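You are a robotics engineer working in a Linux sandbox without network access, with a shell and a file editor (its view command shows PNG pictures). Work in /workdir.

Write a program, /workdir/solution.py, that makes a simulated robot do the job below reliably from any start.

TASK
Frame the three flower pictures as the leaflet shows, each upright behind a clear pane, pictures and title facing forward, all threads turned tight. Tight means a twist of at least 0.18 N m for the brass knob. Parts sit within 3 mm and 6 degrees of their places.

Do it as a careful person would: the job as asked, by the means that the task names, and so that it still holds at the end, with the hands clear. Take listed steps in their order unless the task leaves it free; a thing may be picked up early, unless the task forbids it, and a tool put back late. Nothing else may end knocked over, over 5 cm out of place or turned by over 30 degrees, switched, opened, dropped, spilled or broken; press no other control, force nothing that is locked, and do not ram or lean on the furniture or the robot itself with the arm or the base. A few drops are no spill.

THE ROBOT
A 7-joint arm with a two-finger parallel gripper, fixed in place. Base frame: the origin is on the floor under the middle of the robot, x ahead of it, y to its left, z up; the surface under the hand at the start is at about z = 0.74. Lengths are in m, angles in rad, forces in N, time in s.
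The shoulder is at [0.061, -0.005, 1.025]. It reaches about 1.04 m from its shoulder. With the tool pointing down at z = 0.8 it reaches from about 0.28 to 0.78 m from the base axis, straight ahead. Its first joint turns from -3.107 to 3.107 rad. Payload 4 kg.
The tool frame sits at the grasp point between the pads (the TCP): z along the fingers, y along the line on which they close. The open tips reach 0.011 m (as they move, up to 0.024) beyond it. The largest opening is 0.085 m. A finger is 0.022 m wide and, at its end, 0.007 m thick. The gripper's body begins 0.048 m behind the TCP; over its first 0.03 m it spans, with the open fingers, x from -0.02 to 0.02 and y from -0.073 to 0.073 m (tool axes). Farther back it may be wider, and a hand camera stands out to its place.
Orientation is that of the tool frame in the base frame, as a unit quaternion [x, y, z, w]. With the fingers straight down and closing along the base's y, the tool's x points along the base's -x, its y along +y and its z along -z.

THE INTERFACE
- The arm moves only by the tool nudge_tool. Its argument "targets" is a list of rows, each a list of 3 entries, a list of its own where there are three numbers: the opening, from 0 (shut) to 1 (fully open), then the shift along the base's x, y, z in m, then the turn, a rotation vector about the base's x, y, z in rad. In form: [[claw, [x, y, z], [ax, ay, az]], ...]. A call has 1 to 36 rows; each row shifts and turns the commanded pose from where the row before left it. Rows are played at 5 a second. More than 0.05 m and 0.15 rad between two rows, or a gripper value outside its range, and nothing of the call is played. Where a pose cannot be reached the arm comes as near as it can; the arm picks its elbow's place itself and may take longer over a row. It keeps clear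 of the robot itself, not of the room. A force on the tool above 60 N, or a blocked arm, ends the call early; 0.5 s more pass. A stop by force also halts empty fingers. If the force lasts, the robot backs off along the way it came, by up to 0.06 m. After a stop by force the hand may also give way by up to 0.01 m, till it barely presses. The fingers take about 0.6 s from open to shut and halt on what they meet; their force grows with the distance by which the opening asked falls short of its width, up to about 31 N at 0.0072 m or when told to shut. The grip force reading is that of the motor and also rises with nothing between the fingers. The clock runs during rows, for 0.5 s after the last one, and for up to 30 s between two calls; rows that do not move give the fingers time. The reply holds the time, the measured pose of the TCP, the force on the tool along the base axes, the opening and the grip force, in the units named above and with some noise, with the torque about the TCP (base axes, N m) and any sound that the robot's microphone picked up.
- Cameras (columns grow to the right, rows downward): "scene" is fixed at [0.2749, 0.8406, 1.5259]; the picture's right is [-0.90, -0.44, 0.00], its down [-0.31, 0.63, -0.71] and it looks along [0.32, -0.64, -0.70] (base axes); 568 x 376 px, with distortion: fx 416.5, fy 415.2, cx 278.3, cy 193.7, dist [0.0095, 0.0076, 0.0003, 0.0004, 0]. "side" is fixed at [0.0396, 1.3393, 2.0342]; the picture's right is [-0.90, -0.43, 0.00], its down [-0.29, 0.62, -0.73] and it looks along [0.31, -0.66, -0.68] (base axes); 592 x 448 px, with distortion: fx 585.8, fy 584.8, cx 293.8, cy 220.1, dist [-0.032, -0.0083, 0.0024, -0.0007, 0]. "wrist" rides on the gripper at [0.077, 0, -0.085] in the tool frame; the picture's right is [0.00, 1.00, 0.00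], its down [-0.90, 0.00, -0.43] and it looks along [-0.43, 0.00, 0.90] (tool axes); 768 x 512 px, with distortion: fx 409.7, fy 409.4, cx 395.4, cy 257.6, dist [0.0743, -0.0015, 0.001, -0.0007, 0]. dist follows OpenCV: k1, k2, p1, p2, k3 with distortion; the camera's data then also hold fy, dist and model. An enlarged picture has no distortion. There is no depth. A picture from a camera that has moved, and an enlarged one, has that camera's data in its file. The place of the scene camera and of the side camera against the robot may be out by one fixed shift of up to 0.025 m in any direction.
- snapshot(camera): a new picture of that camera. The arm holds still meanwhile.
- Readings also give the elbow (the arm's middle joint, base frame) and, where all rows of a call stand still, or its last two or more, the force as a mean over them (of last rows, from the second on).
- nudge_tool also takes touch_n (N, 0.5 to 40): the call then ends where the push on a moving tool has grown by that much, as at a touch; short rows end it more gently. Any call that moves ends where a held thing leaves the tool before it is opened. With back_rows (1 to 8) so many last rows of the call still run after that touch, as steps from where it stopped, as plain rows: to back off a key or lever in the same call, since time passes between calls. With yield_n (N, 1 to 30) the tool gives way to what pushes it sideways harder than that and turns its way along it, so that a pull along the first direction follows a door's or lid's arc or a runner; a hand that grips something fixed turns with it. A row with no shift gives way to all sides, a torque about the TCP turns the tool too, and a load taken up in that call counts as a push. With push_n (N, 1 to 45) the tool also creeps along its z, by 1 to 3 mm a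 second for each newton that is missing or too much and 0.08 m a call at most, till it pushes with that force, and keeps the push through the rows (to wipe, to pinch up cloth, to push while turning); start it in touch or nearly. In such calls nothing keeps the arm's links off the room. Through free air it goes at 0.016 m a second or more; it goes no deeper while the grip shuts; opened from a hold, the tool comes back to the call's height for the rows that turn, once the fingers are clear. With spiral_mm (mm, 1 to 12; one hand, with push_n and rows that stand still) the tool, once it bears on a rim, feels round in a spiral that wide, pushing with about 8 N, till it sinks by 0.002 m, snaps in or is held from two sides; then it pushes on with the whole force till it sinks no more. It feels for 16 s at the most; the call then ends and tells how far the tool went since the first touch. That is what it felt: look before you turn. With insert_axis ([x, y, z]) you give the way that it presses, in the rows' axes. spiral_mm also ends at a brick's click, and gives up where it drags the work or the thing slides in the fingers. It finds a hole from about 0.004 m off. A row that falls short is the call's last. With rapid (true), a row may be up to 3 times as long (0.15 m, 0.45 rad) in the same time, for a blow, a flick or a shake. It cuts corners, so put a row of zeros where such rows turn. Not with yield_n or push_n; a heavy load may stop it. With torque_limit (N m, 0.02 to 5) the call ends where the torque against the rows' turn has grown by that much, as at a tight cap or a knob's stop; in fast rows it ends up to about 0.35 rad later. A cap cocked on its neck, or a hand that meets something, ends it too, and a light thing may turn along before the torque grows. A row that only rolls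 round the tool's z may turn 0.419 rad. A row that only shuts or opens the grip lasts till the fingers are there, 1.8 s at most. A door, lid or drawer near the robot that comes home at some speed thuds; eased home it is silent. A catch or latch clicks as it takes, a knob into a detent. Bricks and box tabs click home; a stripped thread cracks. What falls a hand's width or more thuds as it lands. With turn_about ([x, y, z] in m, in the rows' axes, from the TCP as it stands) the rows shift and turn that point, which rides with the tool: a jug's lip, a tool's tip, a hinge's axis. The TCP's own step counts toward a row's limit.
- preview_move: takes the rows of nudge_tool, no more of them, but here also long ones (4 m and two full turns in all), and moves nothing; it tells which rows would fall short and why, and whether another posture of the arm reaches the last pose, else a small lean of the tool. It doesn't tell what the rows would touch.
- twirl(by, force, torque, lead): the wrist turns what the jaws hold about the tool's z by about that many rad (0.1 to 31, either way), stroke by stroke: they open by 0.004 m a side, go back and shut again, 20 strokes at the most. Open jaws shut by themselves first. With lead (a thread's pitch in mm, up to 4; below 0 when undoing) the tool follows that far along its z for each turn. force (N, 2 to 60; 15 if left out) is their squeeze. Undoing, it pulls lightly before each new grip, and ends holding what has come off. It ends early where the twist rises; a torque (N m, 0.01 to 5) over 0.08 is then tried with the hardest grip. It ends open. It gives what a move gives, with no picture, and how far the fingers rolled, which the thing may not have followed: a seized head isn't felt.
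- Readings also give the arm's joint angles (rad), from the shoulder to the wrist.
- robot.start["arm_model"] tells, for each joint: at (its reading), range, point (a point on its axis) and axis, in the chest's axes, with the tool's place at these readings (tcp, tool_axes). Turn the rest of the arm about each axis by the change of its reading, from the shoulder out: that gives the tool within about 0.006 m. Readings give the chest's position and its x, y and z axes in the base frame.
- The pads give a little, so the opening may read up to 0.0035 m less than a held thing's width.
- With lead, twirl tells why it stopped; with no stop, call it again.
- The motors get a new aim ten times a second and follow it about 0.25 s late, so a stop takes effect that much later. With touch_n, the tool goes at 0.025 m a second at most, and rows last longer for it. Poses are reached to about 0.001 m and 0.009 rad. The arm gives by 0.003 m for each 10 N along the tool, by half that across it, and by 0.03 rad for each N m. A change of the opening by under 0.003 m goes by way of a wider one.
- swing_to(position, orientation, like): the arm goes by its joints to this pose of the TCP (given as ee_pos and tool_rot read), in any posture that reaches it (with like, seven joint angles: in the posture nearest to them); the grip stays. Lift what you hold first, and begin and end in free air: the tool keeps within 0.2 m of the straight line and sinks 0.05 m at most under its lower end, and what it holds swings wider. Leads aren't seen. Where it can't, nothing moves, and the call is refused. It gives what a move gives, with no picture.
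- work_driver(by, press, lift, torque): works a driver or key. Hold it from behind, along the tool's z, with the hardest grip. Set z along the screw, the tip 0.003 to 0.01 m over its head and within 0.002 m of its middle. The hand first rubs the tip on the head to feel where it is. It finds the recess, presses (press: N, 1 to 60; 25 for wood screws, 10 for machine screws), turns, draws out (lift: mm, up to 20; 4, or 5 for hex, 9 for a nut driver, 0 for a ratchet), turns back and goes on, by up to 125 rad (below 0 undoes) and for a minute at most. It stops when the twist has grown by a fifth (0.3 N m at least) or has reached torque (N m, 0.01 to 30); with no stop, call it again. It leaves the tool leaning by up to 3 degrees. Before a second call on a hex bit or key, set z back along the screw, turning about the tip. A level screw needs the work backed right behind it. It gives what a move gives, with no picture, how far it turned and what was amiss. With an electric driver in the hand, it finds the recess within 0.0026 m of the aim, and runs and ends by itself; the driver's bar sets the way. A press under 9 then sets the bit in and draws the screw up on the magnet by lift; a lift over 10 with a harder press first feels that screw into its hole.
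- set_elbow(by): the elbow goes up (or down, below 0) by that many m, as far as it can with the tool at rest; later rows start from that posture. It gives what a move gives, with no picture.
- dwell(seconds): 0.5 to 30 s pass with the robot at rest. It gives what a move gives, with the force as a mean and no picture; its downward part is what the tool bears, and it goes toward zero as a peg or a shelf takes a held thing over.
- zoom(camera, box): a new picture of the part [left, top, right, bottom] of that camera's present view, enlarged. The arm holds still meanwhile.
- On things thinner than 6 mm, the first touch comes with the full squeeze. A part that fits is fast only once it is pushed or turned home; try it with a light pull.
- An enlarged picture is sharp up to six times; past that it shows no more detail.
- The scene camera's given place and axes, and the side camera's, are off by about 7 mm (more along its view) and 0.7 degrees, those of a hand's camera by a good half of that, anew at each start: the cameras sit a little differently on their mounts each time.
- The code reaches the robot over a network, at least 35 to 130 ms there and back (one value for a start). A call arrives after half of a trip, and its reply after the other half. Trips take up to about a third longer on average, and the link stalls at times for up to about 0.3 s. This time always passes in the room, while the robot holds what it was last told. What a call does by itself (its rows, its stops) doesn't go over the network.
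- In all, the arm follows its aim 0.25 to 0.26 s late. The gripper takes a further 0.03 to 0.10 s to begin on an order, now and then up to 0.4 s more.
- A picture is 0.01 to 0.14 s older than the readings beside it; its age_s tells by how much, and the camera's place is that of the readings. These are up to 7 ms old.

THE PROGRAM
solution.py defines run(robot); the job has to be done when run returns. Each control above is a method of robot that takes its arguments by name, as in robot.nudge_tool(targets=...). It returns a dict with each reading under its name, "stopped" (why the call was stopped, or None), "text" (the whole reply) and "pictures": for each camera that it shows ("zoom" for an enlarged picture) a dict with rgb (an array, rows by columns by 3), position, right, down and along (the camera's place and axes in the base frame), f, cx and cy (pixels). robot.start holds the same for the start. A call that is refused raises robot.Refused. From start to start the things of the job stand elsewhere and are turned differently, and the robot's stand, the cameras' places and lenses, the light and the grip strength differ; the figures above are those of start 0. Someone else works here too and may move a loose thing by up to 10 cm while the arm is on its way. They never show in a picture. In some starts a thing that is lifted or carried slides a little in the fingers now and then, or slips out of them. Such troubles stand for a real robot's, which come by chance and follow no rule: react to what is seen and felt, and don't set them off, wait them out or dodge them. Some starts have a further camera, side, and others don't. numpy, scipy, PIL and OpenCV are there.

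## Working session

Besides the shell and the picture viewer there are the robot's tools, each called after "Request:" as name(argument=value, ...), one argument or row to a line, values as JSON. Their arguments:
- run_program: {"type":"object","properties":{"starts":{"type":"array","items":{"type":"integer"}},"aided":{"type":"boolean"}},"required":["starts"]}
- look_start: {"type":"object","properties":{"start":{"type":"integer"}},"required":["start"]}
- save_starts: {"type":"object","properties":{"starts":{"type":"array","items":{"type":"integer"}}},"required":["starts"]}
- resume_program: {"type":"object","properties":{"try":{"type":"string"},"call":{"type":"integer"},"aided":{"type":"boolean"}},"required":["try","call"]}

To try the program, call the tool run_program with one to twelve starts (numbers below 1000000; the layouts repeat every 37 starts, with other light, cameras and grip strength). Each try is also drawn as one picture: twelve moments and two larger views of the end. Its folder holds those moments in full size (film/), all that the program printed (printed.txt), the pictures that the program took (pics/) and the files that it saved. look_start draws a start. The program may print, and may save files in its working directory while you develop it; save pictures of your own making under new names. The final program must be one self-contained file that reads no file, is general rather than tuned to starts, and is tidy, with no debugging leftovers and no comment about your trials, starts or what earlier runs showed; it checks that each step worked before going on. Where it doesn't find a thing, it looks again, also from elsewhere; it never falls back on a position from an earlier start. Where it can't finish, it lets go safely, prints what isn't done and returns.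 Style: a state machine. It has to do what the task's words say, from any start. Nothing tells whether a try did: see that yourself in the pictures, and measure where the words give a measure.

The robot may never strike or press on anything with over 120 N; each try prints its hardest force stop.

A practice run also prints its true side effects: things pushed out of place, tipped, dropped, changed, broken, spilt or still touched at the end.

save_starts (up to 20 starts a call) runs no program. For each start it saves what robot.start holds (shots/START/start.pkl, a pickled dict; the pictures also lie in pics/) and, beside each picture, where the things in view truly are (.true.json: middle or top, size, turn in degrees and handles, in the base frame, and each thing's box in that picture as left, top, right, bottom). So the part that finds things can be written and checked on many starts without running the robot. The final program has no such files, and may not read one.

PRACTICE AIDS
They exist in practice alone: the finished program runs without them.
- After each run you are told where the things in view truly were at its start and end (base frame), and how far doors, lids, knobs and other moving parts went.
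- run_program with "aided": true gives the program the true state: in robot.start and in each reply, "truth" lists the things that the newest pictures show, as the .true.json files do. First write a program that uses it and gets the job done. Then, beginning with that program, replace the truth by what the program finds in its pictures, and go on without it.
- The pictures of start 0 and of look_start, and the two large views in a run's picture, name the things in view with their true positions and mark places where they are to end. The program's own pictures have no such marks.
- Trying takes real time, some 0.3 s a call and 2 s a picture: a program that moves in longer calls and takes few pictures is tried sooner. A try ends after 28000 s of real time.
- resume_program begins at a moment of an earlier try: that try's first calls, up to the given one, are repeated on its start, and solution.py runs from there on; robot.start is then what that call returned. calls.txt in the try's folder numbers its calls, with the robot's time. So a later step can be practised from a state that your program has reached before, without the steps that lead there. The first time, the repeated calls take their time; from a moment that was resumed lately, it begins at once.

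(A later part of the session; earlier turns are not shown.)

```bash
cd /workdir && cat src/g_job.py | head -340
```

```text
# ---------------------------------------------------------------------------------- turning a knob

PITCH = 0.001
THREAD_START = 0.0063   # how far above its seat a knob is when the thread takes it
FIRM, TIGHT = 0.30, 0.21    # N m: the twist aimed at, and the least that will do where the pads slip before that


class Thread:
    """A knob on its rod, turned by rolling the tool, which may lean a little against the rod."""
    SWEEP = 2.4                             # rad to each side of the wrist's middle
    HEAD = (tip_reach(0.025) - 0.007) * Z   # where the knob's head belongs in the tool frame

    def __init__(self, arm, target, height):
        self.arm, self.target, self.height = arm, target, height
        self.width = arm.opening
        self.light_grip = self.width - 0.052 / max(arm.reply["grasp_force"], 20)
        self.level = arm.pose[:3, 1]        # the line on which the fingers close square to the rod
        self.twists = []                    # the highest of each stroke with the hardest grip

    def error(self):
        """From the point between the pads to the knob's head."""
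        return apply(self.target, (0.006 + max(self.height, 0.0)) * Z) - apply(self.arm.pose, self.HEAD)

    def wind_back(self, wrist_angle):
        """Lets go, rolls back till the wrist stands at this angle, and centres the fingers on the knob."""
        arm = self.arm
        arm.grip(self.width + 0.012)
        before = self.error()
        arm.roll(arm.wrist_angle - wrist_angle)
        arm.play([arm.row((before + self.error()) / 2)])
        note("   back", before * 1e3, self.error() * 1e3, arm.wrist_angle)

    def turn_down(self):
        """Turns the knob with a light grip, as far as the wrist goes; tells whether that ended early."""
        arm, before = self.arm, self.arm.pose
        arm.grip(self.light_grip)
        by = max(arm.wrist_angle + self.SWEEP, 0.4)
        stopped = arm.roll(by, shift=-PITCH * by / (2 * np.pi) * Z * (self.height > 0), torque_limit=0.12)
        turned = (turn_between(before, arm.pose) @ before[:3, 2] + 0.5) % (2 * np.pi) - 0.5
        self.height -= PITCH * turned / (2 * np.pi)
        note("   down", by, turned, self.height * 1e3, self.error() * 1e3, arm.reply["wrist_force"], arm.reply["torque"], arm.opening, arm.reply["grasp_force"], stopped)
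        return bool(stopped)

    def has_taken(self):
        """Tries with a light pull whether the thread holds the knob."""
        arm, before = self.arm, self.arm.pose
        taken = arm.feel(shifted(before, 0.008 * Z), 3, 0.0015) and distance(before, arm.pose) < 0.004
        note("pull", taken, off(before, arm.pose, pose(before[:3, 3])), arm.reply["wrist_force"])
        return taken

    def swivel(self, by):
        """Turns the tool about the rod, and gives the twist with which the knob holds against that."""
        arm, count = self.arm, int(abs(by) / 0.14) + 1
        lever = arm.pose[:3, :3] @ self.HEAD
        arm.play([arm.row(spin=by / count * Z)] * count, turn_about=lever.tolist())
        if np.linalg.norm(self.error()) > 0.005:
            raise Setback("the fingers have strayed from the knob")
        return arm.reply["torque"][2] - np.cross(lever, arm.reply["wrist_force"])[2]

    def tighten(self):
        """Turns the knob in small steps with the hardest grip and lets go; gives the highest twist."""
        arm = self.arm
        closing = arm.pose[:3, 1]
        past = np.arctan2(np.cross(self.level, closing) @ arm.pose[:3, 2], self.level @ closing)
        options = arm.wrist_angle + (past + np.pi / 2) % np.pi - np.pi / 2 + np.array([-np.pi, 0, np.pi])
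        self.wind_back(options[np.abs(options - 0.2).argmin()])
        square, twists, highest = arm.pose, [], 0.0
        self.swivel(0.32)
        arm.grip(0.0)
        while highest < FIRM and len(twists) < (16 if highest > 0.07 else 6):
            twists.append(self.swivel(-0.04))
            highest = max(highest, sum(twists[-3:]) / 3)
        note("   firm", np.array(twists), highest, self.error() * 1e3, arm.reply["wrist_force"], arm.reply["torque"], arm.opening)
        arm.grip(self.width + 0.012)
        self.swivel(turn_between(arm.pose, square)[2])
        return highest


# ---------------------------------------------------------------------------------- the job

LOOKING_CLAW = 0.022    # with the fingers so, they hide little and their edges show the camera's mounting
# Ways of looking: the point looked at, its distance, and the tool's bearing and tilt in degrees.
BOARD_LOOKS = (((-0.06, -0.25, 0), 0.40, 0, 25), ((-0.02, 0, 0.02), 0.32, 75, 50), ((-0.06, 0, 0), 0.40, 0, 25),
               ((-0.06, 0.24, 0), 0.40, 15, 30), ((-0.02, 0.02, 0.02), 0.30, -35, 10))
FOOT_LOOKS = (((-0.02, -0.06, 0.05), 0.34, 0, 45), ((-0.02, 0.06, 0.05), 0.34, 45, 45))
ROUND_LOOKS = (((-0.07, 0, 0), 0.36, 0, 25), ((-0.04, -0.08, 0), 0.36, 65, 55), ((-0.09, 0, 0), 0.36, 0, 60),
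               ((-0.04, 0.08, 0), 0.36, -65, 55), ((-0.07, 0, 0), 0.36, 0, -10))
FRAME_LOOKS = (((-0.02, 0.03, 0.09), 0.34, 0, 75), ((-0.02, -0.03, 0.09), 0.36, 0, 45))
LOOSE_THINGS = Boxes.spanning((-0.33, 0.2, -0.5, 0.5, 0, 0.12))     # room kept for parts whose place is not known
DITHER = ((0, 0), (-0.0015, 0), (0.0015, 0), (0, 0.0015), (0, -0.0015))    # along the pads and across them
MOST_EFFORTS = 30       # plans and setbacks on the way to one place
MOST_VIEWS = 24         # in one search
MOST_STROKES = 10       # with the hardest grip, on one knob


class Job:
    """A state machine: each state is a method that does one step, checks it and gives the next state."""

    def __init__(self, robot):
        self.robot = robot
        self.arm = Arm(robot)
        self.room = None
        self.views = []             # of the wrist camera, since things last changed
        self.focus = None           # where a part was lost
        self.transfer = None
        self.drag = None
        self.held = None            # the held part's pose in the tool frame
        self.misses = 0             # of the opening, with the part that is held
        self.aside = np.zeros(3)    # by which the aim is moved after a miss
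        self.foot_in_doubt = False
        self.thread = None          # the knob that is being turned
        self.tight = []             # the places of the knobs that are tight
        self.troubles = []          # poses of the tool at which a step has failed
        self.faults = []            # what is amiss with the finished frame
        self.efforts = 0
        self.fewest_open = len(PLACES)
        self.reason = None

    def run(self):
        state = self.locate
        while state:
            try:
                state = state()
            except (Setback, self.robot.Refused) as setback:
                state = self.after(setback)

    def after(self, setback):
        self.efforts, self.reason = self.efforts + 1, str(setback)
        return self.recover if self.efforts <= MOST_EFFORTS + 4 * (self.held is not None) else self.give_up

    # Finding things.

    def locate(self):
        """Finds the board and the leaflet roughly."""
        for views in self.overviews():
            match, board = find_board(views, self.arm.shoulder)
            seen, share = fit_outline(PLAIN_FIXTURE, board, views, [0.02] * 3 + [0.01, 0.01, 0.03],
                                      [0.012, 0.008, 0.006, 0.004, 0.003])
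            contrast, leaflet = find_leaflet(views, seen)
            note("locate", match, share, contrast, leaflet[:3, 3])
            if match > 0.3 and share > SEEN and contrast > 0.1:
                self.room = Room(board, leaflet)
                return self.survey
        raise Setback("the framing board and the leaflet were not found")

    def overviews(self):
        """Views of the whole table: from each fixed camera, then from the hand held high."""
        for camera in sorted(self.robot.start["pictures"].keys() - {"wrist"}):
            yield [View(self.robot.snapshot(camera=camera)["pictures"][camera], np.zeros(6))]
        arm, views = self.arm, []
        arm.rise()
        for bearing in (-1.0, -0.35, 0.35, 1.0):
            arm.swing(np.array([bearing, -0.2, 0, 1.3, 0, 1.3, 0]))
            views.append(arm.look())
        yield views

    def look_from(self, tool):
        self.arm.travel(tool, self.wide_berth())
        return self.arm.look()

    def wide_berth(self):
        """Readies the hand for looking, and gives what it has to keep clear of meanwhile."""
        self.arm.claw = LOOKING_CLAW
        return self.room.obstacles() + LOOSE_THINGS.at(self.room.board)

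    def looks_at(self, frame, looks):
        """Takes these looks one by one, but for those that the arm cannot get to."""
        for look in looks:
            with contextlib.suppress(NoWay):
                yield self.look_from(stance(self.arm, self.wide_berth(), frame, *look))

    def look_at(self, frame, looks):
        views = list(self.looks_at(frame, looks))
        if not views:
            raise NoWay("there is no place to look from")
        return views

    def scout(self, count):
        """Takes more views, of the places that those at hand show least."""
        for _ in range(count):
            self.views.append(self.look_from(vantage(self.arm, self.room, self.wide_berth(), self.views,
                                                     *self.room.hiding_places(self.focus))))

    def survey(self):
        """Measures the board, the foot and the mounting of the wrist camera."""
        room = self.room
        self.views = self.look_at(room.board, BOARD_LOOKS)
        room.board = find_board(self.views, self.arm.shoulder)[1]
        share = room.measure(self.views)
        note("survey", share, self.arm.mount * 1e3, room.tint)
        if share < SEEN:
            self.room = None
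            raise Setback("the framing board could not be measured")
        self.scout(3)
        return self.search

    def search(self):
        """Finds the missing parts in the views at hand, or looks for them from more places."""
        room = self.room
        if self.views:
            room.take_stock(self.views, len(self.views) >= MOST_VIEWS / 2, self.focus)
        missing = room.missing()
        if not missing:
            self.focus = None
            return self.choose
        self.reason = "not found: " + ", ".join(kind.name for kind in missing)
        note(self.reason)
        if len(self.views) >= MOST_VIEWS:
            return self.give_up
        if self.focus is not None and len(self.views) < 2 and any(kind.stands for kind in missing):
            self.views += self.looks_at(room.level(pose(self.focus)), ROUND_LOOKS)
            self.scout(max(0, 4 - len(self.views)))
        else:
            self.scout(2)
        return self.search

    def lose(self, *parts):
        """Forgets where these parts are, so that they are looked for."""
        self.room.parts = [part for part in self.room.parts if part not in parts]
        self.views, self.focus = [], np.r_[parts[0].pose[:2, 3], self.room.board[2, 3] + 0.02] if parts else None

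    def check_foot(self):
        """Measures the foot anew from two sides; it lies loose and may have slid."""
        room = self.room
        where, share = room.fit_foot(self.look_at(room.foot, FOOT_LOOKS), 40)
        note("check foot", share, off(room.foot, where))
        if share < SEEN:
            raise Setback("the foot is not where it was")
        if room.slide_to(where) > 0.0008:
            room.move_foot(where)
        self.foot_in_doubt = False
        return self.choose

    # Taking a part.

    def open_places(self):
        return [place for place in PLACES if place in self.room.unfilled() or place.kind is KNOB and place not in self.tight]

    def choose(self):
        """Plans the next pick and put, in the leaflet's order."""
        arm, room, places = self.arm, self.room, self.open_places()
        if len(places) < self.fewest_open:
            self.fewest_open, self.efforts, self.troubles, arm.wary = len(places), 0, [], False
        if self.efforts > MOST_EFFORTS:
            return self.give_up
        if self.foot_in_doubt:
            return self.check_foot
        if room.missing():
            return self.search
        if not places:
            return self.inspect
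        place, self.efforts = places[0], self.efforts + 1
        if place not in room.unfilled():
            return self.reach_for_knob
        early = early_transfer(arm, room, self.troubles) if place is PLACES[0] else None
        self.transfer = t = early or next_transfer(arm, room, place, self.troubles)
        if t is None:
            return self.choose_drag
        note("plan", "EARLY" if early else "", t.part.kind.name, apply(inverse(room.board), t.part.pose[:3, 3]), "to", apply(inverse(room.board), t.target[:3, 3]), "tilt", t.grasp.tilt, "cost", float(t.cost), "fall", float(t.fall), t.grasp.play)
        return self.approach

    def choose_drag(self):
        """Plans to slide a part that cannot be gripped where it lies."""
        kind = self.open_places()[0].kind
        drags = (next_drag(self.arm, self.room, part, self.troubles) for part in self.room.loose(kind) if kind is not KNOB)
        self.drag = next(filter(None, drags), None)
        if self.drag is None:
            self.lose(*self.room.loose(kind))
            raise Setback(f"there is no way to take the {kind.name}")
        note("plan DRAG", kind.name, apply(inverse(self.room.board), self.drag.part.pose[:3, 3]), self.drag.shift @ self.room.board[:3, :3], self.drag.tool[:3, 2])
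        return self.slide

    def slide(self):
        """Bears on the part with the finger tips and slides it; where it has got to is then seen anew."""
        arm, room, drag = self.arm, self.room, self.drag
        arm.claw = 0.0
        arm.travel(shifted(drag.tool, 0.05 * Z), room.obstacles(), then=[drag.tool, shifted(drag.tool, drag.shift)])
        self.lose(drag.part)
        if arm.feel(shifted(drag.tool, 0.008 * Z), 4) or arm.feel(shifted(drag.tool, -0.02 * Z), 2, 0.002):
            note("touch", off(drag.tool, arm.pose, room.level(drag.tool)))
            arm.play([arm.row()] * 2 + arm.rows([shifted(arm.pose, drag.shift)], 0.005), push_n=5, insert_axis=[0, 0, -1])
            note("dragged", off(drag.tool, arm.pose, room.level(drag.tool)), arm.reply["wrist_force"], arm.reply["stopped"])
            self.focus = self.focus + drag.shift / 2
        arm.move(shifted(arm.pose, 0.05 * Z), step=0.025)
        return self.choose

    def approach(self):
        """Goes near the part and sees whether it is still there."""
        arm, room, t = self.arm, self.room, self.transfer
        part, arm.claw = t.part, t.grasp.opening
        self.troubles.append(t.pick)
        arm.travel(backed(t.pick, STANDOFF), room.obstacles(), then=[t.pick, shifted(t.pick, LIFT * Z)])
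        view = arm.look()
        seen, share = room.refit(part, view)
        note("seen", share, off(part.pose, seen, room.level(part.pose)))
        if share > (0.35 if part.kind in room.tumbled and part.kind.stands else SEEN):
            part.pose, planned = seen, part.pose
            if angle(planned, seen) > 0.2:
                self.troubles.pop()
                return self.choose
        elif len(self.troubles) < 3 or share < 0.3:
            self.lose(part)
            self.views = [view]
            raise Setback(f"the {part.kind.name} is not where it was")
        return self.grasp

    def take(self, tool):
        """Goes in by feel and grips the part; backs out again where that fails."""
        arm, t = self.arm, self.transfer
        met = arm.close_in(tool, -tool[:3, 2], (0.045, 0.028, 0.012, 0))
        note("at grasp", met, off(tool, arm.pose), arm.reply["wrist_force"])
        if not met and t.grasp.press:
            arm.feel(backed(tool, -t.grasp.press), 3, 0.0015)
            note("pressed", off(tool, arm.pose), arm.reply["wrist_force"])
        if not met:
            arm.grip(t.grasp.width - 0.008)
            arm.grip(0.0 if arm.opening > t.grasp.width - 0.004 else arm.claw)
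        note("gripped", arm.opening, arm.reply["grasp_force"], off(tool, arm.pose), arm.reply["wrist_force"])
        if not self.holding():
            arm.grip(t.grasp.opening)
            self.lose(*self.room.loose_near(t.part))
            arm.move(backed(tool, STANDOFF), step=0.025)
            raise Setback(f"the fingers missed the {t.part.kind.name}")

    def grasp(self):
        """Grips the part and lifts it."""
        arm, t = self.arm, self.transfer
        self.take(t.pick)
        slip = inverse(arm.pose) @ t.pick
        self.held = twist(np.r_[slip[:3, 3] * (1, 0, 1), turn_between(pose(), slip) * Y]) @ inverse(t.grasp.tool)
        if t.grasp.press:
            arm.play([arm.row(0.004 * Z)])
        self.lift(self.hanging_free(arm.pose, LIFT))
        self.troubles.pop()
        return self.carry

    def holding(self):
        width = self.transfer.grasp.width
        return self.arm.claw == 0 and abs(self.arm.opening - width) < min(0.004, 0.6 * width)
```

```bash
cd /workdir && sed -n 341,700p src/g_job.py
```

```text
    def check_hold(self):
        if not self.holding():
            raise Setback(f"the {self.transfer.part.kind.name} slipped out of the fingers")

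    @property
    def load(self):
        return self.transfer.part.kind.solid.at(self.held)

    def hanging_free(self, tool, least):
        """The pose, at least so far above this one, at which the held part hangs free."""
        obstacles = self.room.obstacles(self.transfer.part)
        poses = [shifted(tool, rise * Z) for rise in np.arange(least, 0.2, 0.004)]
        return next((above for above in poses if self.load.at(above).clear_of(obstacles, 0.008)), poses[0])

    def lift(self, tool):
        """Raises the held part by feel. One that does not come is let go."""
        arm, t = self.arm, self.transfer
        if arm.feel(tool, 8) and self.holding():
            arm.grip(t.grasp.opening)
            self.foot_in_doubt = True
            raise Setback(f"the {t.part.kind.name} is stuck")
        self.check_hold()

    # Setting it in.

    def carry(self):
        t, room = self.transfer, self.room
        tool, self.misses, self.aside = t.target @ inverse(self.held), 0, np.zeros(3)
        self.troubles.append(tool)
        self.arm.travel(self.hanging_free(tool, t.entry + 0.02), room.obstacles(t.part), self.load, then=[shifted(tool, t.fall * Z)])
        if t.place and t.place not in room.tried:
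            room.tried.append(t.place)
        return self.align

    def align(self):
        """Sees how the part sits in the fingers now, and brings it right over its opening."""
        arm, t = self.arm, self.transfer
        self.check_hold()
        held = self.seen_in_hand()
        if held is not self.held:
            self.held, t.grasp = held, replace(t.grasp, tool=inverse(held))
            planner = Planner(arm, self.room, t.part, grasps=[t.grasp])
            falls = planner.endings(t.place)[2] if t.place else [t.fall] * planner.has_room(shifted(t.target, t.fall * Z), 0)
            if len(falls) == 0:
                raise Setback(f"the {t.part.kind.name} has slid too far in the fingers")
            t.fall = falls[0]
            arm.move(self.above(t.entry + 0.022), step=0.02)
        for stops in ((0.011, 0.005), (0.0035,), (0.0025,)):
            if arm.close_in(self.above(t.entry), Z, stops, self.end):
                return self.try_again
            note("over", *self.miss())
            if np.linalg.norm(self.offset()[:2]) < 0.0008 or not t.entry:
                break
        return self.insert

    def seen_in_hand(self):
        """The held part's pose in the tool frame: the one known, unless the wrist camera clearly shows another."""
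        arm, view = self.arm, self.arm.look()
        held, share = self.fit_held(view)
        if share > CLEARLY_SEEN and not self.misses and not self.differs(held):
            return self.held
        arm.move(shifted(arm.pose, self.room.foot[:3, :3] @ (-0.008, 0.008, 0.008)))
        view = arm.look().joined(view)
        held, share = self.fit_held(view)
        if share < CLEARLY_SEEN or self.misses:
            other, better = max(self.slides(view), key=lambda fit: fit[1])
            note("held?", better, off(self.held, other, self.held @ pose(self.transfer.part.kind.lower_end)))
            if better > share + (0.1 if self.misses else 0.2):
                held, share = other, better
        return held if share > (SEEN if self.misses else 0.7) and self.differs(held) else self.held

    def slides(self, view):
        """Fits of the held part that begin far from its known pose. A light sheet seldom pivots much."""
        kind = self.transfer.part.kind
        aside = 0.006 if kind is POST else 0.003 if kind.stands else 0
        for slide in itertools.product(np.unique((-aside, 0, aside)), [0], (0.006, 0, -0.006, -0.012), [0],
                                       np.linspace(-0.24, 0.24, 7), [0]):
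            held, share = self.fit_held(view, slide)
            yield held, share - bool(kind.stands) * 2 * max(angle(held, self.held) - 0.06, 0)

    def fit_held(self, view, slide=None):
        """Fits the held part, which may have given way to its weight: it sinks between the pads or pivots on them."""
        kind, up = self.transfer.part.kind, unit(self.held[:3, 2] * (1, 0, 1))
        pads = pose(0.015 * Z, np.column_stack([np.cross(Y, up), Y, up]))
        start = pads @ twist(np.zeros(6) if slide is None else slide) @ inverse(pads) @ self.held
        spread = [0.003 if kind is POST else 0.0006, 0.0004, 0.003, 0.004, 0.02 if kind.stands else 0.04, 0.005]
        seen, share = fit_outline(kind, view.tool @ start, [view], spread, [0.004, 0.003, 0.002, 0.001, 0.001],
                                  self.room.blockers(self.transfer.part), view.tool @ pads)
        note("held", len(view.layers), share, "end", off(view.tool @ self.held, seen, view.tool @ self.held @ pose(kind.lower_end)), self.arm.opening) if slide is None else 0
        return inverse(view.tool) @ seen, share

    def differs(self, held):
        """Whether the held part's pose in the tool frame differs enough from the known one to matter."""
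        change = inverse(self.held) @ held
        shift = apply(change, self.transfer.part.kind.lower_end) - self.transfer.part.kind.lower_end
        return np.linalg.norm(shift * (1, 1, 0.5)) > (0.001 if self.misses else 0.002) or np.hypot(*change[:2, 2]) > 0.035

    @property
    def end(self):
        """The held part's lower end in the tool frame."""
        return apply(self.held, self.transfer.part.kind.lower_end)

    def above(self, height):
        """The tool's pose with the held part so far above its target."""
        return shifted(self.transfer.target, self.aside + height * Z) @ inverse(self.held)

    def offset(self):
        return apply(self.arm.pose, self.end) - apply(self.above(0), self.end)

    def lower(self, height, force, step):
        """Lowers the held part by feel to this height above its target; tells whether it met something."""
        met = self.arm.feel(self.above(height), force, step, self.end)
        note("lower", height, met, *self.miss())
        self.check_hold()
        return met

    def miss(self):
        return (self.offset() @ self.room.foot[:3, :3] * 1e3).round(1), (turn_between(self.above(0), self.arm.pose) * 1e3).round(), self.arm.reply["wrist_force"], self.arm.reply["torque"]

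    def insert(self):
        """Lowers the part; the height at which it meets something tells whether it went in."""
        t = self.transfer
        if t.part.kind is KNOB and t.place:
            met = self.lower(0.0, 3, 0.0015)
            return self.start_thread if met and (self.misses or self.offset()[2] < t.entry - 0.0017) else self.try_again
        if t.part.kind is RAIL and t.place:
            return self.work_in
        if t.entry < 0.02:
            self.lower(t.fall - 0.003, 4, 0.0015)
            return self.release if self.offset()[2] < (t.entry / 2 or 0.009) + t.fall else self.try_again
        if self.lower(t.entry - 0.008, 5, 0.002):
            return self.try_again
        if self.lower(t.fall or 0.007, 10, 0.005):
            return self.release if self.offset()[2] < max(t.entry / 2, 0.016) else self.try_again
        if not t.fall:
            self.lower(-0.003, 5, 0.0015)
        return self.release

    def work_in(self):
        """Lowers the rail. Where it bears on the tips or the shoulders of the rods, the hand feels round till it sinks."""
        arm, height = self.arm, np.inf
        self.lower(-0.003, 5, 0.002)
        while 0.005 < self.offset()[2] < height - 0.002:
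            height = self.offset()[2]
            arm.play([arm.row()] * 2, push_n=6, spiral_mm=3.5 if height > 0.019 else 2, insert_axis=[0, 0, -1])
            note("spiral", *self.miss(), arm.reply["stopped"])
            if self.offset()[2] < height - 0.002:
                self.aside = self.aside + self.offset() * (1, 1, 0)
            self.lower(-0.003, 5, 0.002)
        return self.release if self.offset()[2] < 0.019 else self.try_again

    def try_again(self):
        """Lifts the part off the rim that it met, and aims a little to the side."""
        t = self.transfer
        self.foot_in_doubt |= t.place is not None
        self.lift(self.above(max(t.entry + 0.02, self.offset()[2] + 0.01)))
        if self.misses + 1 == len(DITHER):
            raise Setback(f"the {t.part.kind.name} does not go in")
        self.misses += 1
        along, across = np.array(DITHER[self.misses]) * (3 if t.part.kind is RAIL else 1)
        closing = self.arm.pose[:3, 1]
        self.aside = along * np.cross(Z, closing) + across * closing
        return self.align

    def release(self):
        arm, t = self.arm, self.transfer
        arm.grip(t.grasp.opening)
        t.part.pose, t.part.place, self.held = t.target, t.place, None
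        arm.move(backed(arm.pose, STANDOFF), step=0.025)
        if not topples(t.target):
            return self.verify
        self.room.tumbled.add(t.part.kind)
        self.lose(t.part)
        return self.choose

    def verify(self):
        """Sees whether the part sits where it was put, and whether the foot has stayed."""
        room, t, view = self.room, self.transfer, self.arm.look()
        seen, share = room.fit_upright(t.part.kind, t.target, [view], t.part)
        foot, foot_share = room.fit_foot([view])
        note("put", share, off(t.target, seen), "foot", foot_share, off(room.foot, foot), room.slide_to(foot))
        self.foot_in_doubt |= t.place is not None and (room.slide_to(foot) > 0.0015 or foot_share < 0.4)
        if share < (0.65 if t.place and t.part.kind.fall else 0.5) or distance(seen, t.target) > 0.003:
            self.lose(t.part)
            raise Setback(f"the {t.part.kind.name} is not where it was put")
        self.troubles.pop()
        return self.read_front if t.part.unread else self.choose

    def read_front(self):
        """Looks at the front of a sheet that has been turned over, to tell which way up it is."""
        room, part, views = self.room, self.transfer.part, []
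        part.pose = max(part.pose, part.pose @ turn(X, 180), key=lambda where: where[2, 2])
        if room.faces_away(part.pose):
            return self.choose
        for view in self.looks_at(room.level(part.pose), ROUND_LOOKS):
            views.append(view)
            match, turned = room.front(part.kind, part.pose, [view])
            note("read", match, turned[2, :3])
            if match > READ:
                part.pose, part.unread = turned, False
                return self.choose
        self.lose(part)
        self.views = views
        return self.choose

    # Turning a knob.

    def start_thread(self):
        """Gives the knob its first turn and tries whether the thread has taken it."""
        arm, t = self.arm, self.transfer
        self.thread, before = Thread(arm, t.target, THREAD_START), arm.wrist_angle
        self.thread.turn_down()
        if self.thread.has_taken():
            t.part.pose, t.part.place, self.held = t.target, t.place, None
            return self.screw
        arm.roll(arm.wrist_angle - before)
        arm.grip(0.0)
        return self.try_again

    def screw(self):
        """One long stroke with a light grip, which cannot harm the thread."""
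        self.thread.wind_back(Thread.SWEEP)
        stopped = self.thread.turn_down()
        return self.tighten if stopped or self.thread.height < -0.0004 else self.screw

    def tighten(self):
        """One short stroke with the hardest grip. Where the pads slip early, each further stroke gains a little."""
        twists = self.thread.twists
        twists.append(self.thread.tighten())
        if twists[-1] < 0.08 and len(twists) < MOST_STROKES:
            return self.screw
        if max(twists) < FIRM and sum(twist > TIGHT for twist in twists) < 3 and len(twists) < MOST_STROKES:
            return self.tighten
        if max(twists) < TIGHT:
            self.faults.append(f"a knob took a twist of {max(twists):.2f} N m only")
        self.tight.append(self.transfer.place)
        return self.release

    def reach_for_knob(self):
        """Comes back to a knob that sits on its rod and is not tight yet."""
        arm, room, place = self.arm, self.room, self.open_places()[0]
        part, target = next(part for part in room.parts if part.place is place), room.target(place)
        indices = Planner(arm, room, part, self.troubles).endings(place)[0]
        if len(indices) == 0:
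            raise Setback("there is no way to reach the knob")
        grasp = KNOB.grasps[indices[0]]
        self.transfer, arm.claw = Transfer(part, pose(), grasp, target, place, 0.0, 0.0), grasp.opening
        tool = shifted(target, 0.003 * Z) @ grasp.tool
        self.troubles.append(tool)
        arm.travel(backed(tool, STANDOFF), room.obstacles(), then=[tool])
        seen, share = room.fit_upright(KNOB, shifted(target, 0.003 * Z), [arm.look()], part)
        height = np.clip(seen[2, 3] - target[2, 3], 0, 0.006) if share > SEEN else 0.003
        self.take(shifted(target, height * Z) @ grasp.tool)
        self.thread = Thread(arm, target, height)
        return self.screw

    # When a step has failed.

    def recover(self):
        """Puts down what is held, or gets the hand clear and looks again."""
        arm, t = self.arm, self.transfer
        if self.room is None or self.room.tint is None:
            return self.locate
        if self.held is not None and self.holding():
            return self.park
        if self.held is not None:
            t.part.pose, self.held = arm.pose @ self.held, None
            self.room.tumbled.add(t.part.kind)
            self.lose(*self.room.loose_near(t.part))
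        self.foot_in_doubt |= arm.wary
        self.clear_hand()
        return self.choose

    def park(self):
        """Makes a free spot the held part's target."""
        t = self.transfer
        self.lift(self.hanging_free(self.arm.pose, 0.01))
        planner = Planner(self.arm, self.room, t.part, self.troubles, [replace(t.grasp, tool=inverse(self.held))])
        (t.target, t.fall), t.place = planner.parking(), None
        return self.carry

    def clear_hand(self):
        """Opens the fingers if they are shut and takes the hand up out of the things."""
        arm = self.arm
        if arm.claw < arm.opening - 0.0005:
            arm.grip(min(FULL_OPENING, arm.opening + 0.016))
        if not hand(arm.opening).at(arm.pose).clear_of(self.room.obstacles(), 0.02):
            arm.play(arm.rows([backed(arm.pose, 0.05)]), touch_n=15)
        lowest = hand(arm.opening).at(arm.pose).corners()[..., 2].min() - self.room.board[2, 3]
        if lowest < 0.14:
            arm.play(arm.rows([shifted(arm.pose, (0.14 - lowest) * Z)]), touch_n=15)

    # The end.

    def inspect(self):
        """Looks at the finished frame from the front, with the hand well clear of it."""
        room = self.room
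        views = self.look_at(room.foot, FRAME_LOOKS)
        for part in room.parts:
            if part.kind in FRONTS:
                match, turned = room.front(part.kind, part.pose, views)
                note("inspect", part.kind.name, match)
                good = match > 0.5 and angle(turned, part.pose) < 1
            else:
                seen, share = room.fit_upright(part.kind, part.pose, views, part)
                note("inspect", part.kind.name, share, off(part.pose, seen))
                good = part.kind is PANE or share > 0.4 and distance(seen, part.pose) < 0.003
            if not good:
                self.faults.append(f"the {part.kind.name} is not seen in its place")
        print("The frame is built" + (f", but {' and '.join(self.faults)}." if self.faults else "."))
        return None

    def give_up(self):
        """Sets down what is still held, lets go and tells what is left."""
        arm, room = self.arm, self.room
        if self.held is not None and self.holding():
            arm.play(arm.rows([shifted(arm.pose, (room.board[2, 3] - arm.pose[2, 3]) * Z)]), touch_n=4)
        if room:
            self.clear_hand()
        print(f"Stopped: {self.reason}. Not done:", ", ".join(place.kind.name for place in (self.open_places() if room else PLACES)))
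        return None


def run(robot):
    Job(robot).run()
```

```bash
cd /workdir && cat src/d_arm.py
```

```text
# ---------------------------------------------------------------------------------- the arm

FORWARD = np.diag([1.0, -1.0, -1.0])    # fingers down, the camera on the side away from the robot

JOINT_AXES = np.array([Z, Y, -Z, Y, -Z, Y, -Z])
FULL_RANGE = np.array([2.1, 2.15, 3.0, 2.53, 3.0, 2.04, 3.05])      # the upper arm keeps off what stands behind the shoulder
EASY_RANGE = np.array([1.9, 1.5, 1.4, 2.53, 2.4, 2.04, 3.0])
ALOFT_RANGE = np.array([(-1.3, 0.25, 0, 1.25, -2.4, -1.2, -2.6), (1.3, 0.25, 0, 1.25, 2.4, 1.2, 2.6)])


class Setback(Exception):
    """A step that did not work; the job looks again and tries anew."""


class NoWay(Setback):
    """A pose to which no free way was found."""


def berth(body, obstacles, *ends):
    """The gap to keep on a way between these poses."""
    gap = min(0.02, 0.7 * body.at(ends).gap(obstacles))
    return min(gap, 1.5 * gap - 0.0005)


class Arm:
    def __init__(self, robot):
        self.robot = robot
        self.read(robot.start)
        self.claw = self.opening
        self.mount = np.zeros(6)
        self.offsets = []
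        self.last_view = None
        self.wary = False           # set once the arm has met something where it expected free air
        model, chest = robot.start["arm_model"], np.array(robot.start["chest position"])
        shoulder, elbow, wrist = (np.array(model["point"][i]) for i in (1, 3, 5))
        self.shoulder = chest + np.array([*model["point"][0][:2], shoulder[2]])
        self.upper_arm, self.forearm = np.linalg.norm(elbow - shoulder), np.linalg.norm(wrist - elbow)
        self.hand_length = np.linalg.norm(model["tcp"] - wrist)
        self.lengths = (0, self.upper_arm, 0, self.forearm, 0, self.hand_length, 0)

    def read(self, reply):
        self.reply = reply
        self.pose = pose(reply["ee_pos"], Rotation.from_quat(reply["tool_rot"]).as_matrix())
        self.opening = float(np.clip(reply["opening"], 0, FULL_OPENING))
        return reply.get("stopped")

    def look(self):
        """A picture of the wrist camera, placed in the frame of the arm's own readings."""
        picture = self.robot.snapshot(camera="wrist")["pictures"]["wrist"]
        view = View(picture, self.mount, self.opening)
        self.offsets.append(self.pose[:3, 3] - view.tool[:3, 3])
        view.given = shifted(view.given, np.median(self.offsets, axis=0))
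        self.last_view = view
        return view

    # The arm's joints and reach, to about a centimetre.

    @property
    def joints(self):
        return np.array(self.reply["joint angles"])

    def links(self, joints):
        """The poses of the seven links' far ends, the last being the tool's."""
        poses = [pose(self.shoulder)]
        for by, axis, length in zip(joints + (0, 0, 0, 0, 0, 0, np.pi), JOINT_AXES, self.lengths):
            poses.append(poses[-1] @ twist(np.r_[0, 0, 0, by * axis]) @ pose(length * Z))
        return np.array(poses[1:])

    def postures(self, tool):
        """The two sets of joint angles that reach a pose with the elbow on top, the less wound one first."""
        wrist = tool[:3, 3] - self.hand_length * tool[:3, 2] - self.shoulder
        elbow = np.arccos(np.clip((wrist @ wrist - self.upper_arm ** 2 - self.forearm ** 2)
                                  / (2 * self.upper_arm * self.forearm), -1, 1))
        lean = np.arctan2(np.hypot(*wrist[:2]), wrist[2]) \
            - np.arctan2(self.forearm * np.sin(elbow), self.upper_arm + self.forearm * np.cos(elbow))
        joints = np.array([np.arctan2(wrist[1], wrist[0]), lean, 0, elbow, 0, 0, 0])
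        rest = self.links(joints)[3, :3, :3].T @ tool[:3, :3]
        joints[4:] = -np.arctan2(rest[1, 2], rest[0, 2]), np.arccos(np.clip(rest[2, 2], -1, 1)), -np.arctan2(-rest[2, 1], rest[2, 0])
        flipped = np.r_[joints[:4], joints[4:] * (1, -1, 1) - np.pi * np.sign(joints[4:]) * (1, 0, 1)]
        return sorted((joints, flipped), key=lambda option: np.max(np.abs(option[4:]) / EASY_RANGE[4:]))

    def course(self, poses):
        """The joint angles at each of these poses, if the arm follows them; it takes the least motion for each step."""
        joints, course = self.joints, []
        for before, after in itertools.pairwise([self.pose, *poses]):
            step = np.r_[after[:3, 3] - before[:3, 3], turn_between(before, after)]
            count = int(np.linalg.norm(step * (5, 5, 5, 1, 1, 1)) / 0.08) + 1
            for _ in range(count):
                links = self.links(joints)
                axes = np.einsum("nij,nj->ni", links[:, :3, :3], JOINT_AXES)
                levers = links[-1, :3, 3] - np.vstack([self.shoulder, links[:-1, :3, 3]])
                joints = joints + np.linalg.lstsq(np.c_[np.cross(axes, levers), axes].T, step / count, rcond=None)[0]
            course.append(joints)
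        return np.array(course)

    def keeps_within(self, poses, limits, obstacles):
        """Whether in following these poses the joints stay within the limits and the forearm clear of the obstacles."""
        course, forearm = self.course(poses), Boxes.spanning((-0.05, 0.05, -0.05, 0.05, -self.forearm - 0.06, -0.06))
        return np.all(np.abs(course) < limits) and forearm.at([self.links(joints)[3] for joints in course]).clear_of(obstacles, 0.005)

    def strain(self, tools):
        """For an array of poses: about 0 where they are easy, more near the arm's limits, endless beyond them."""
        wrist = tools[..., :3, 3] - self.hand_length * tools[..., :3, 2] - self.shoulder
        span, radius = np.linalg.norm(wrist, axis=-1), np.linalg.norm(wrist[..., :2], axis=-1)
        cosine = (span ** 2 + self.forearm ** 2 - self.upper_arm ** 2) / (2 * span * self.forearm)
        slope = (np.arctan2(wrist[..., 2], radius) - np.arccos(np.clip(cosine, -1, 1)))[..., None]
        outward = unit(wrist * (1, 1, 0))
        forearm = outward * np.cos(slope) + Z * np.sin(slope)
        bend = np.arccos(np.clip(np.sum(forearm * tools[..., :3, 2], -1), -1, 1))
        roll = np.arccos(np.clip(np.sum(tools[..., :3, 0] * unit(outward + Z), -1), -1, 1))
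        longest = self.upper_arm + self.forearm
        margin = np.min([(span - 0.262) / 0.05, (longest - 0.012 - span) / 0.03, (radius - 0.22) / 0.05,
                         (1.92 - bend) / 0.3], axis=0)
        return np.where(margin > 0, np.clip(1 - margin, 0, 1) + 0.8 * np.clip(roll - 1.5, 0, None), np.inf)

    # Moves.

    def rows(self, poses, step=0.045, swing=0.14):
        rows, before = [], self.pose
        for after in poses:
            shift, spin = after[:3, 3] - before[:3, 3], turn_between(before, after)
            count = int(max(1, np.ceil(np.linalg.norm(shift) / step), np.ceil(np.linalg.norm(spin) / swing)))
            rows += [self.row(shift / count, spin / count)] * count
            before = after
        return rows

    def row(self, shift=(0, 0, 0), spin=(0, 0, 0)):
        return [float(np.clip(self.claw / FULL_OPENING, 0, 1)), [float(v) for v in shift], [float(v) for v in spin]]

    def play(self, rows, **options):
        """Gives why the rows ended early, or None."""
        for first in range(0, len(rows), 36):
            stopped = self.read(self.robot.nudge_tool(targets=rows[first:first + 36], **options))
            if stopped:
                return stopped
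        return None

    def can_follow(self, poses):
        picked = np.unique(np.linspace(0, len(poses) - 1, 36).round().astype(int))
        rows = self.rows([poses[i] for i in picked], step=4, swing=4)
        try:
            return "fall short" not in self.robot.preview_move(targets=rows)["text"]
        except self.robot.Refused:
            return False

    def go(self, poses, step=0.045):
        """Through free air, along straight lines, as far as the arm gets."""
        stopped = self.play(self.rows(poses, step) + [self.row()], **(dict(touch_n=15) if self.wary else {}))
        if stopped:
            self.wary |= "left the tool" not in stopped
            raise Setback(f"the arm was {stopped}")

    def move(self, *poses, step=0.045):
        self.go(poses, step)
        self.expect(poses[-1])

    def expect(self, tool):
        if distance(self.pose, tool) > 0.008 or angle(self.pose, tool) > 0.06:
            raise Setback("the arm fell short")

    def aimed(self, tool, point):
        """The pose that puts a point of the tool frame where tool would; turns within the joints' play are left out."""
        if angle(self.pose, tool) > 0.012:
            return tool
        return shifted(self.pose, apply(tool, point) - apply(self.pose, point))

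    def feel(self, tool, force, step=0.005, point=np.zeros(3)):
        """Goes slowly to a pose, and tells whether it met something on the way."""
        met = bool(self.play(self.rows([self.aimed(tool, point)], step), touch_n=force))
        if not met:
            self.expect(tool)
        return met

    def close_in(self, tool, back, stops, point=np.zeros(3)):
        """Feels towards tool from the direction back and aims anew at each stop, so that no joint has to reverse."""
        return any(self.feel(shifted(tool, stop * back), 6, point=point) for stop in stops)

    def grip(self, opening):
        self.claw = opening
        self.play([self.row()] * 2)

    def roll(self, by, step=0.4, shift=np.zeros(3), **options):
        """Turns the tool about its own z; gives why that ended early, or None."""
        count = int(np.ceil(abs(by) / step))
        return self.play([self.row(shift / count, self.pose[:3, 2] * by / count)] * count, **options)

    @property
    def wrist_angle(self):
        return self.joints[6]

    def swing_through(self, postures, tools):
        """Goes by the joints to each of these poses, in about these postures; tells whether the arm accepted them all."""
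        try:
            for joints, tool in zip(postures, tools):
                if self.read(self.robot.swing_to(position=tool[:3, 3].tolist(), like=joints.tolist(),
                                                 orientation=Rotation.from_matrix(tool[:3, :3]).as_quat().tolist())):
                    raise Setback("the arm was stopped while it swung round")
        except self.robot.Refused:
            return False
        return True

    def swing(self, goal):
        """Goes by the joints to these angles, in as few stages as the arm accepts, or as far as it does."""
        for stages in (1, 2, 4):
            postures = np.linspace(self.joints, goal, stages + 1)[1:]
            if self.swing_through(postures, [self.links(joints)[-1] for joints in postures]):
                return

    def rise(self, obstacles=NO_BOXES, load=NO_BOXES):
        """Raises the whole arm about the shoulder, till the hand and its load can swing above everything."""
        body, height = self.body(load), 0.06 + np.linalg.norm(load.corners(), axis=2).max(initial=0)
        for lift in (0, 0.04, 0.08, 0.12):
            start = shifted(self.pose, lift * Z - self.shoulder)
            out = start[:3, 3]
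            degrees = np.degrees(np.arcsin(min(0.9, height / np.linalg.norm(out))) - np.arcsin(unit(out)[2]))
            poses = [shifted(self.pose, up * Z) for up in np.arange(0.02, lift + 0.01, 0.02)]
            poses += [shifted(turn(unit(np.cross(out, Z)), by) @ start, self.shoulder) for by in np.arange(2, degrees + 2, 2)]
            if not poses:
                return
            if body.at(poses).clear_of(obstacles, berth(body, obstacles, self.pose)):
                self.go(poses[1::2] or poses)
                break
        if self.pose[2, 3] < self.shoulder[2] + height - 0.05:
            raise NoWay("the arm cannot rise")

    def body(self, load):
        return hand(max(self.claw, self.opening)) + load

    def way(self, goal, joints, body, obstacles):
        """A low free way to goal along which the joints would turn evenly to these angles: its postures and poses, if any."""
        start, margin = self.joints, berth(body, obstacles, self.pose, goal)
        errors = [np.r_[end[:3, 3] - tool[:3, 3], turn_between(tool, end)]
                  for end, tool in ((self.pose, self.links(start)[-1]), (goal, self.links(joints)[-1]))]
        for rise, pull in sorted(itertools.product((0, 0.03, 0.06, 0.1, 0.15, 0.22), (0, 0.06, -0.06, 0.14)),
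                                 key=lambda bend: bend[0] + abs(bend[1])):
            count = int(np.max(np.abs(joints - start) * (18, 16, 8, 16, 8, 10, 8)) + 50 * rise) + 2
            postures, poses = [], []
            for s in np.linspace(0, 1, 2 * count + 1)[1:]:
                along = s * s * (3 - 2 * s) if rise else s
                postures.append(start + along * (joints - start))
                tool, error = self.links(postures[-1])[-1], errors[0] + along * (errors[1] - errors[0])
                bend = 4 * s * (1 - s) * (rise * Z - pull * unit((tool[:3, 3] - self.shoulder) * (1, 1, 0)))
                poses.append(pose(tool[:3, 3] + error[:3] + bend, rotation_of(error[3:]) @ tool[:3, :3]))
            if np.isfinite(self.strain(np.array(poses))).all() and body.at(poses).clear_of(obstacles, margin):
                return postures[1::2], poses[1::2]
        return [], []

    def nearest_first(self, postures):
        return sorted(postures, key=lambda joints: np.abs(joints - self.joints).sum())

    def outsets(self, goal, obstacles, load):
        """Brings the arm into one posture after the other for going on to goal, and gives the joints' limits from each.

        A load is swung low where that can be done, the empty hand high above everything.
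        """
        postures = self.postures(goal)
        yield postures, EASY_RANGE
        for joints in self.nearest_first(postures) if load is not NO_BOXES else ():
            stages = [items[::-3][::-1] for items in self.way(goal, joints, self.body(load), obstacles)]
            if stages[0] and np.all(np.abs(joints) < FULL_RANGE):
                done = self.swing_through(*stages)
                note("low swing", done, len(stages[0]), joints, self.joints)
                yield self.nearest_first(postures), FULL_RANGE
        for joints in (*postures, np.zeros(7)):
            self.rise(obstacles, load)
            self.swing(np.clip(joints, *ALOFT_RANGE))
            note("aloft") if load is not NO_BOXES else 0
            yield self.nearest_first(postures), FULL_RANGE

    def travel(self, goal, obstacles, load=NO_BOXES, then=()):
        """Goes to goal round the obstacles, in a posture from which the poses in then can be followed."""
        for postures, limits in self.outsets(goal, obstacles, load):
            for joints in postures:
                way = self.way(goal, joints, self.body(load), obstacles)[1]
                if way and self.keeps_within([*way, *then], limits, obstacles) and self.can_follow([*way, *then]):
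                    return self.move(*way)
        raise NoWay("there is no way for the arm")
```

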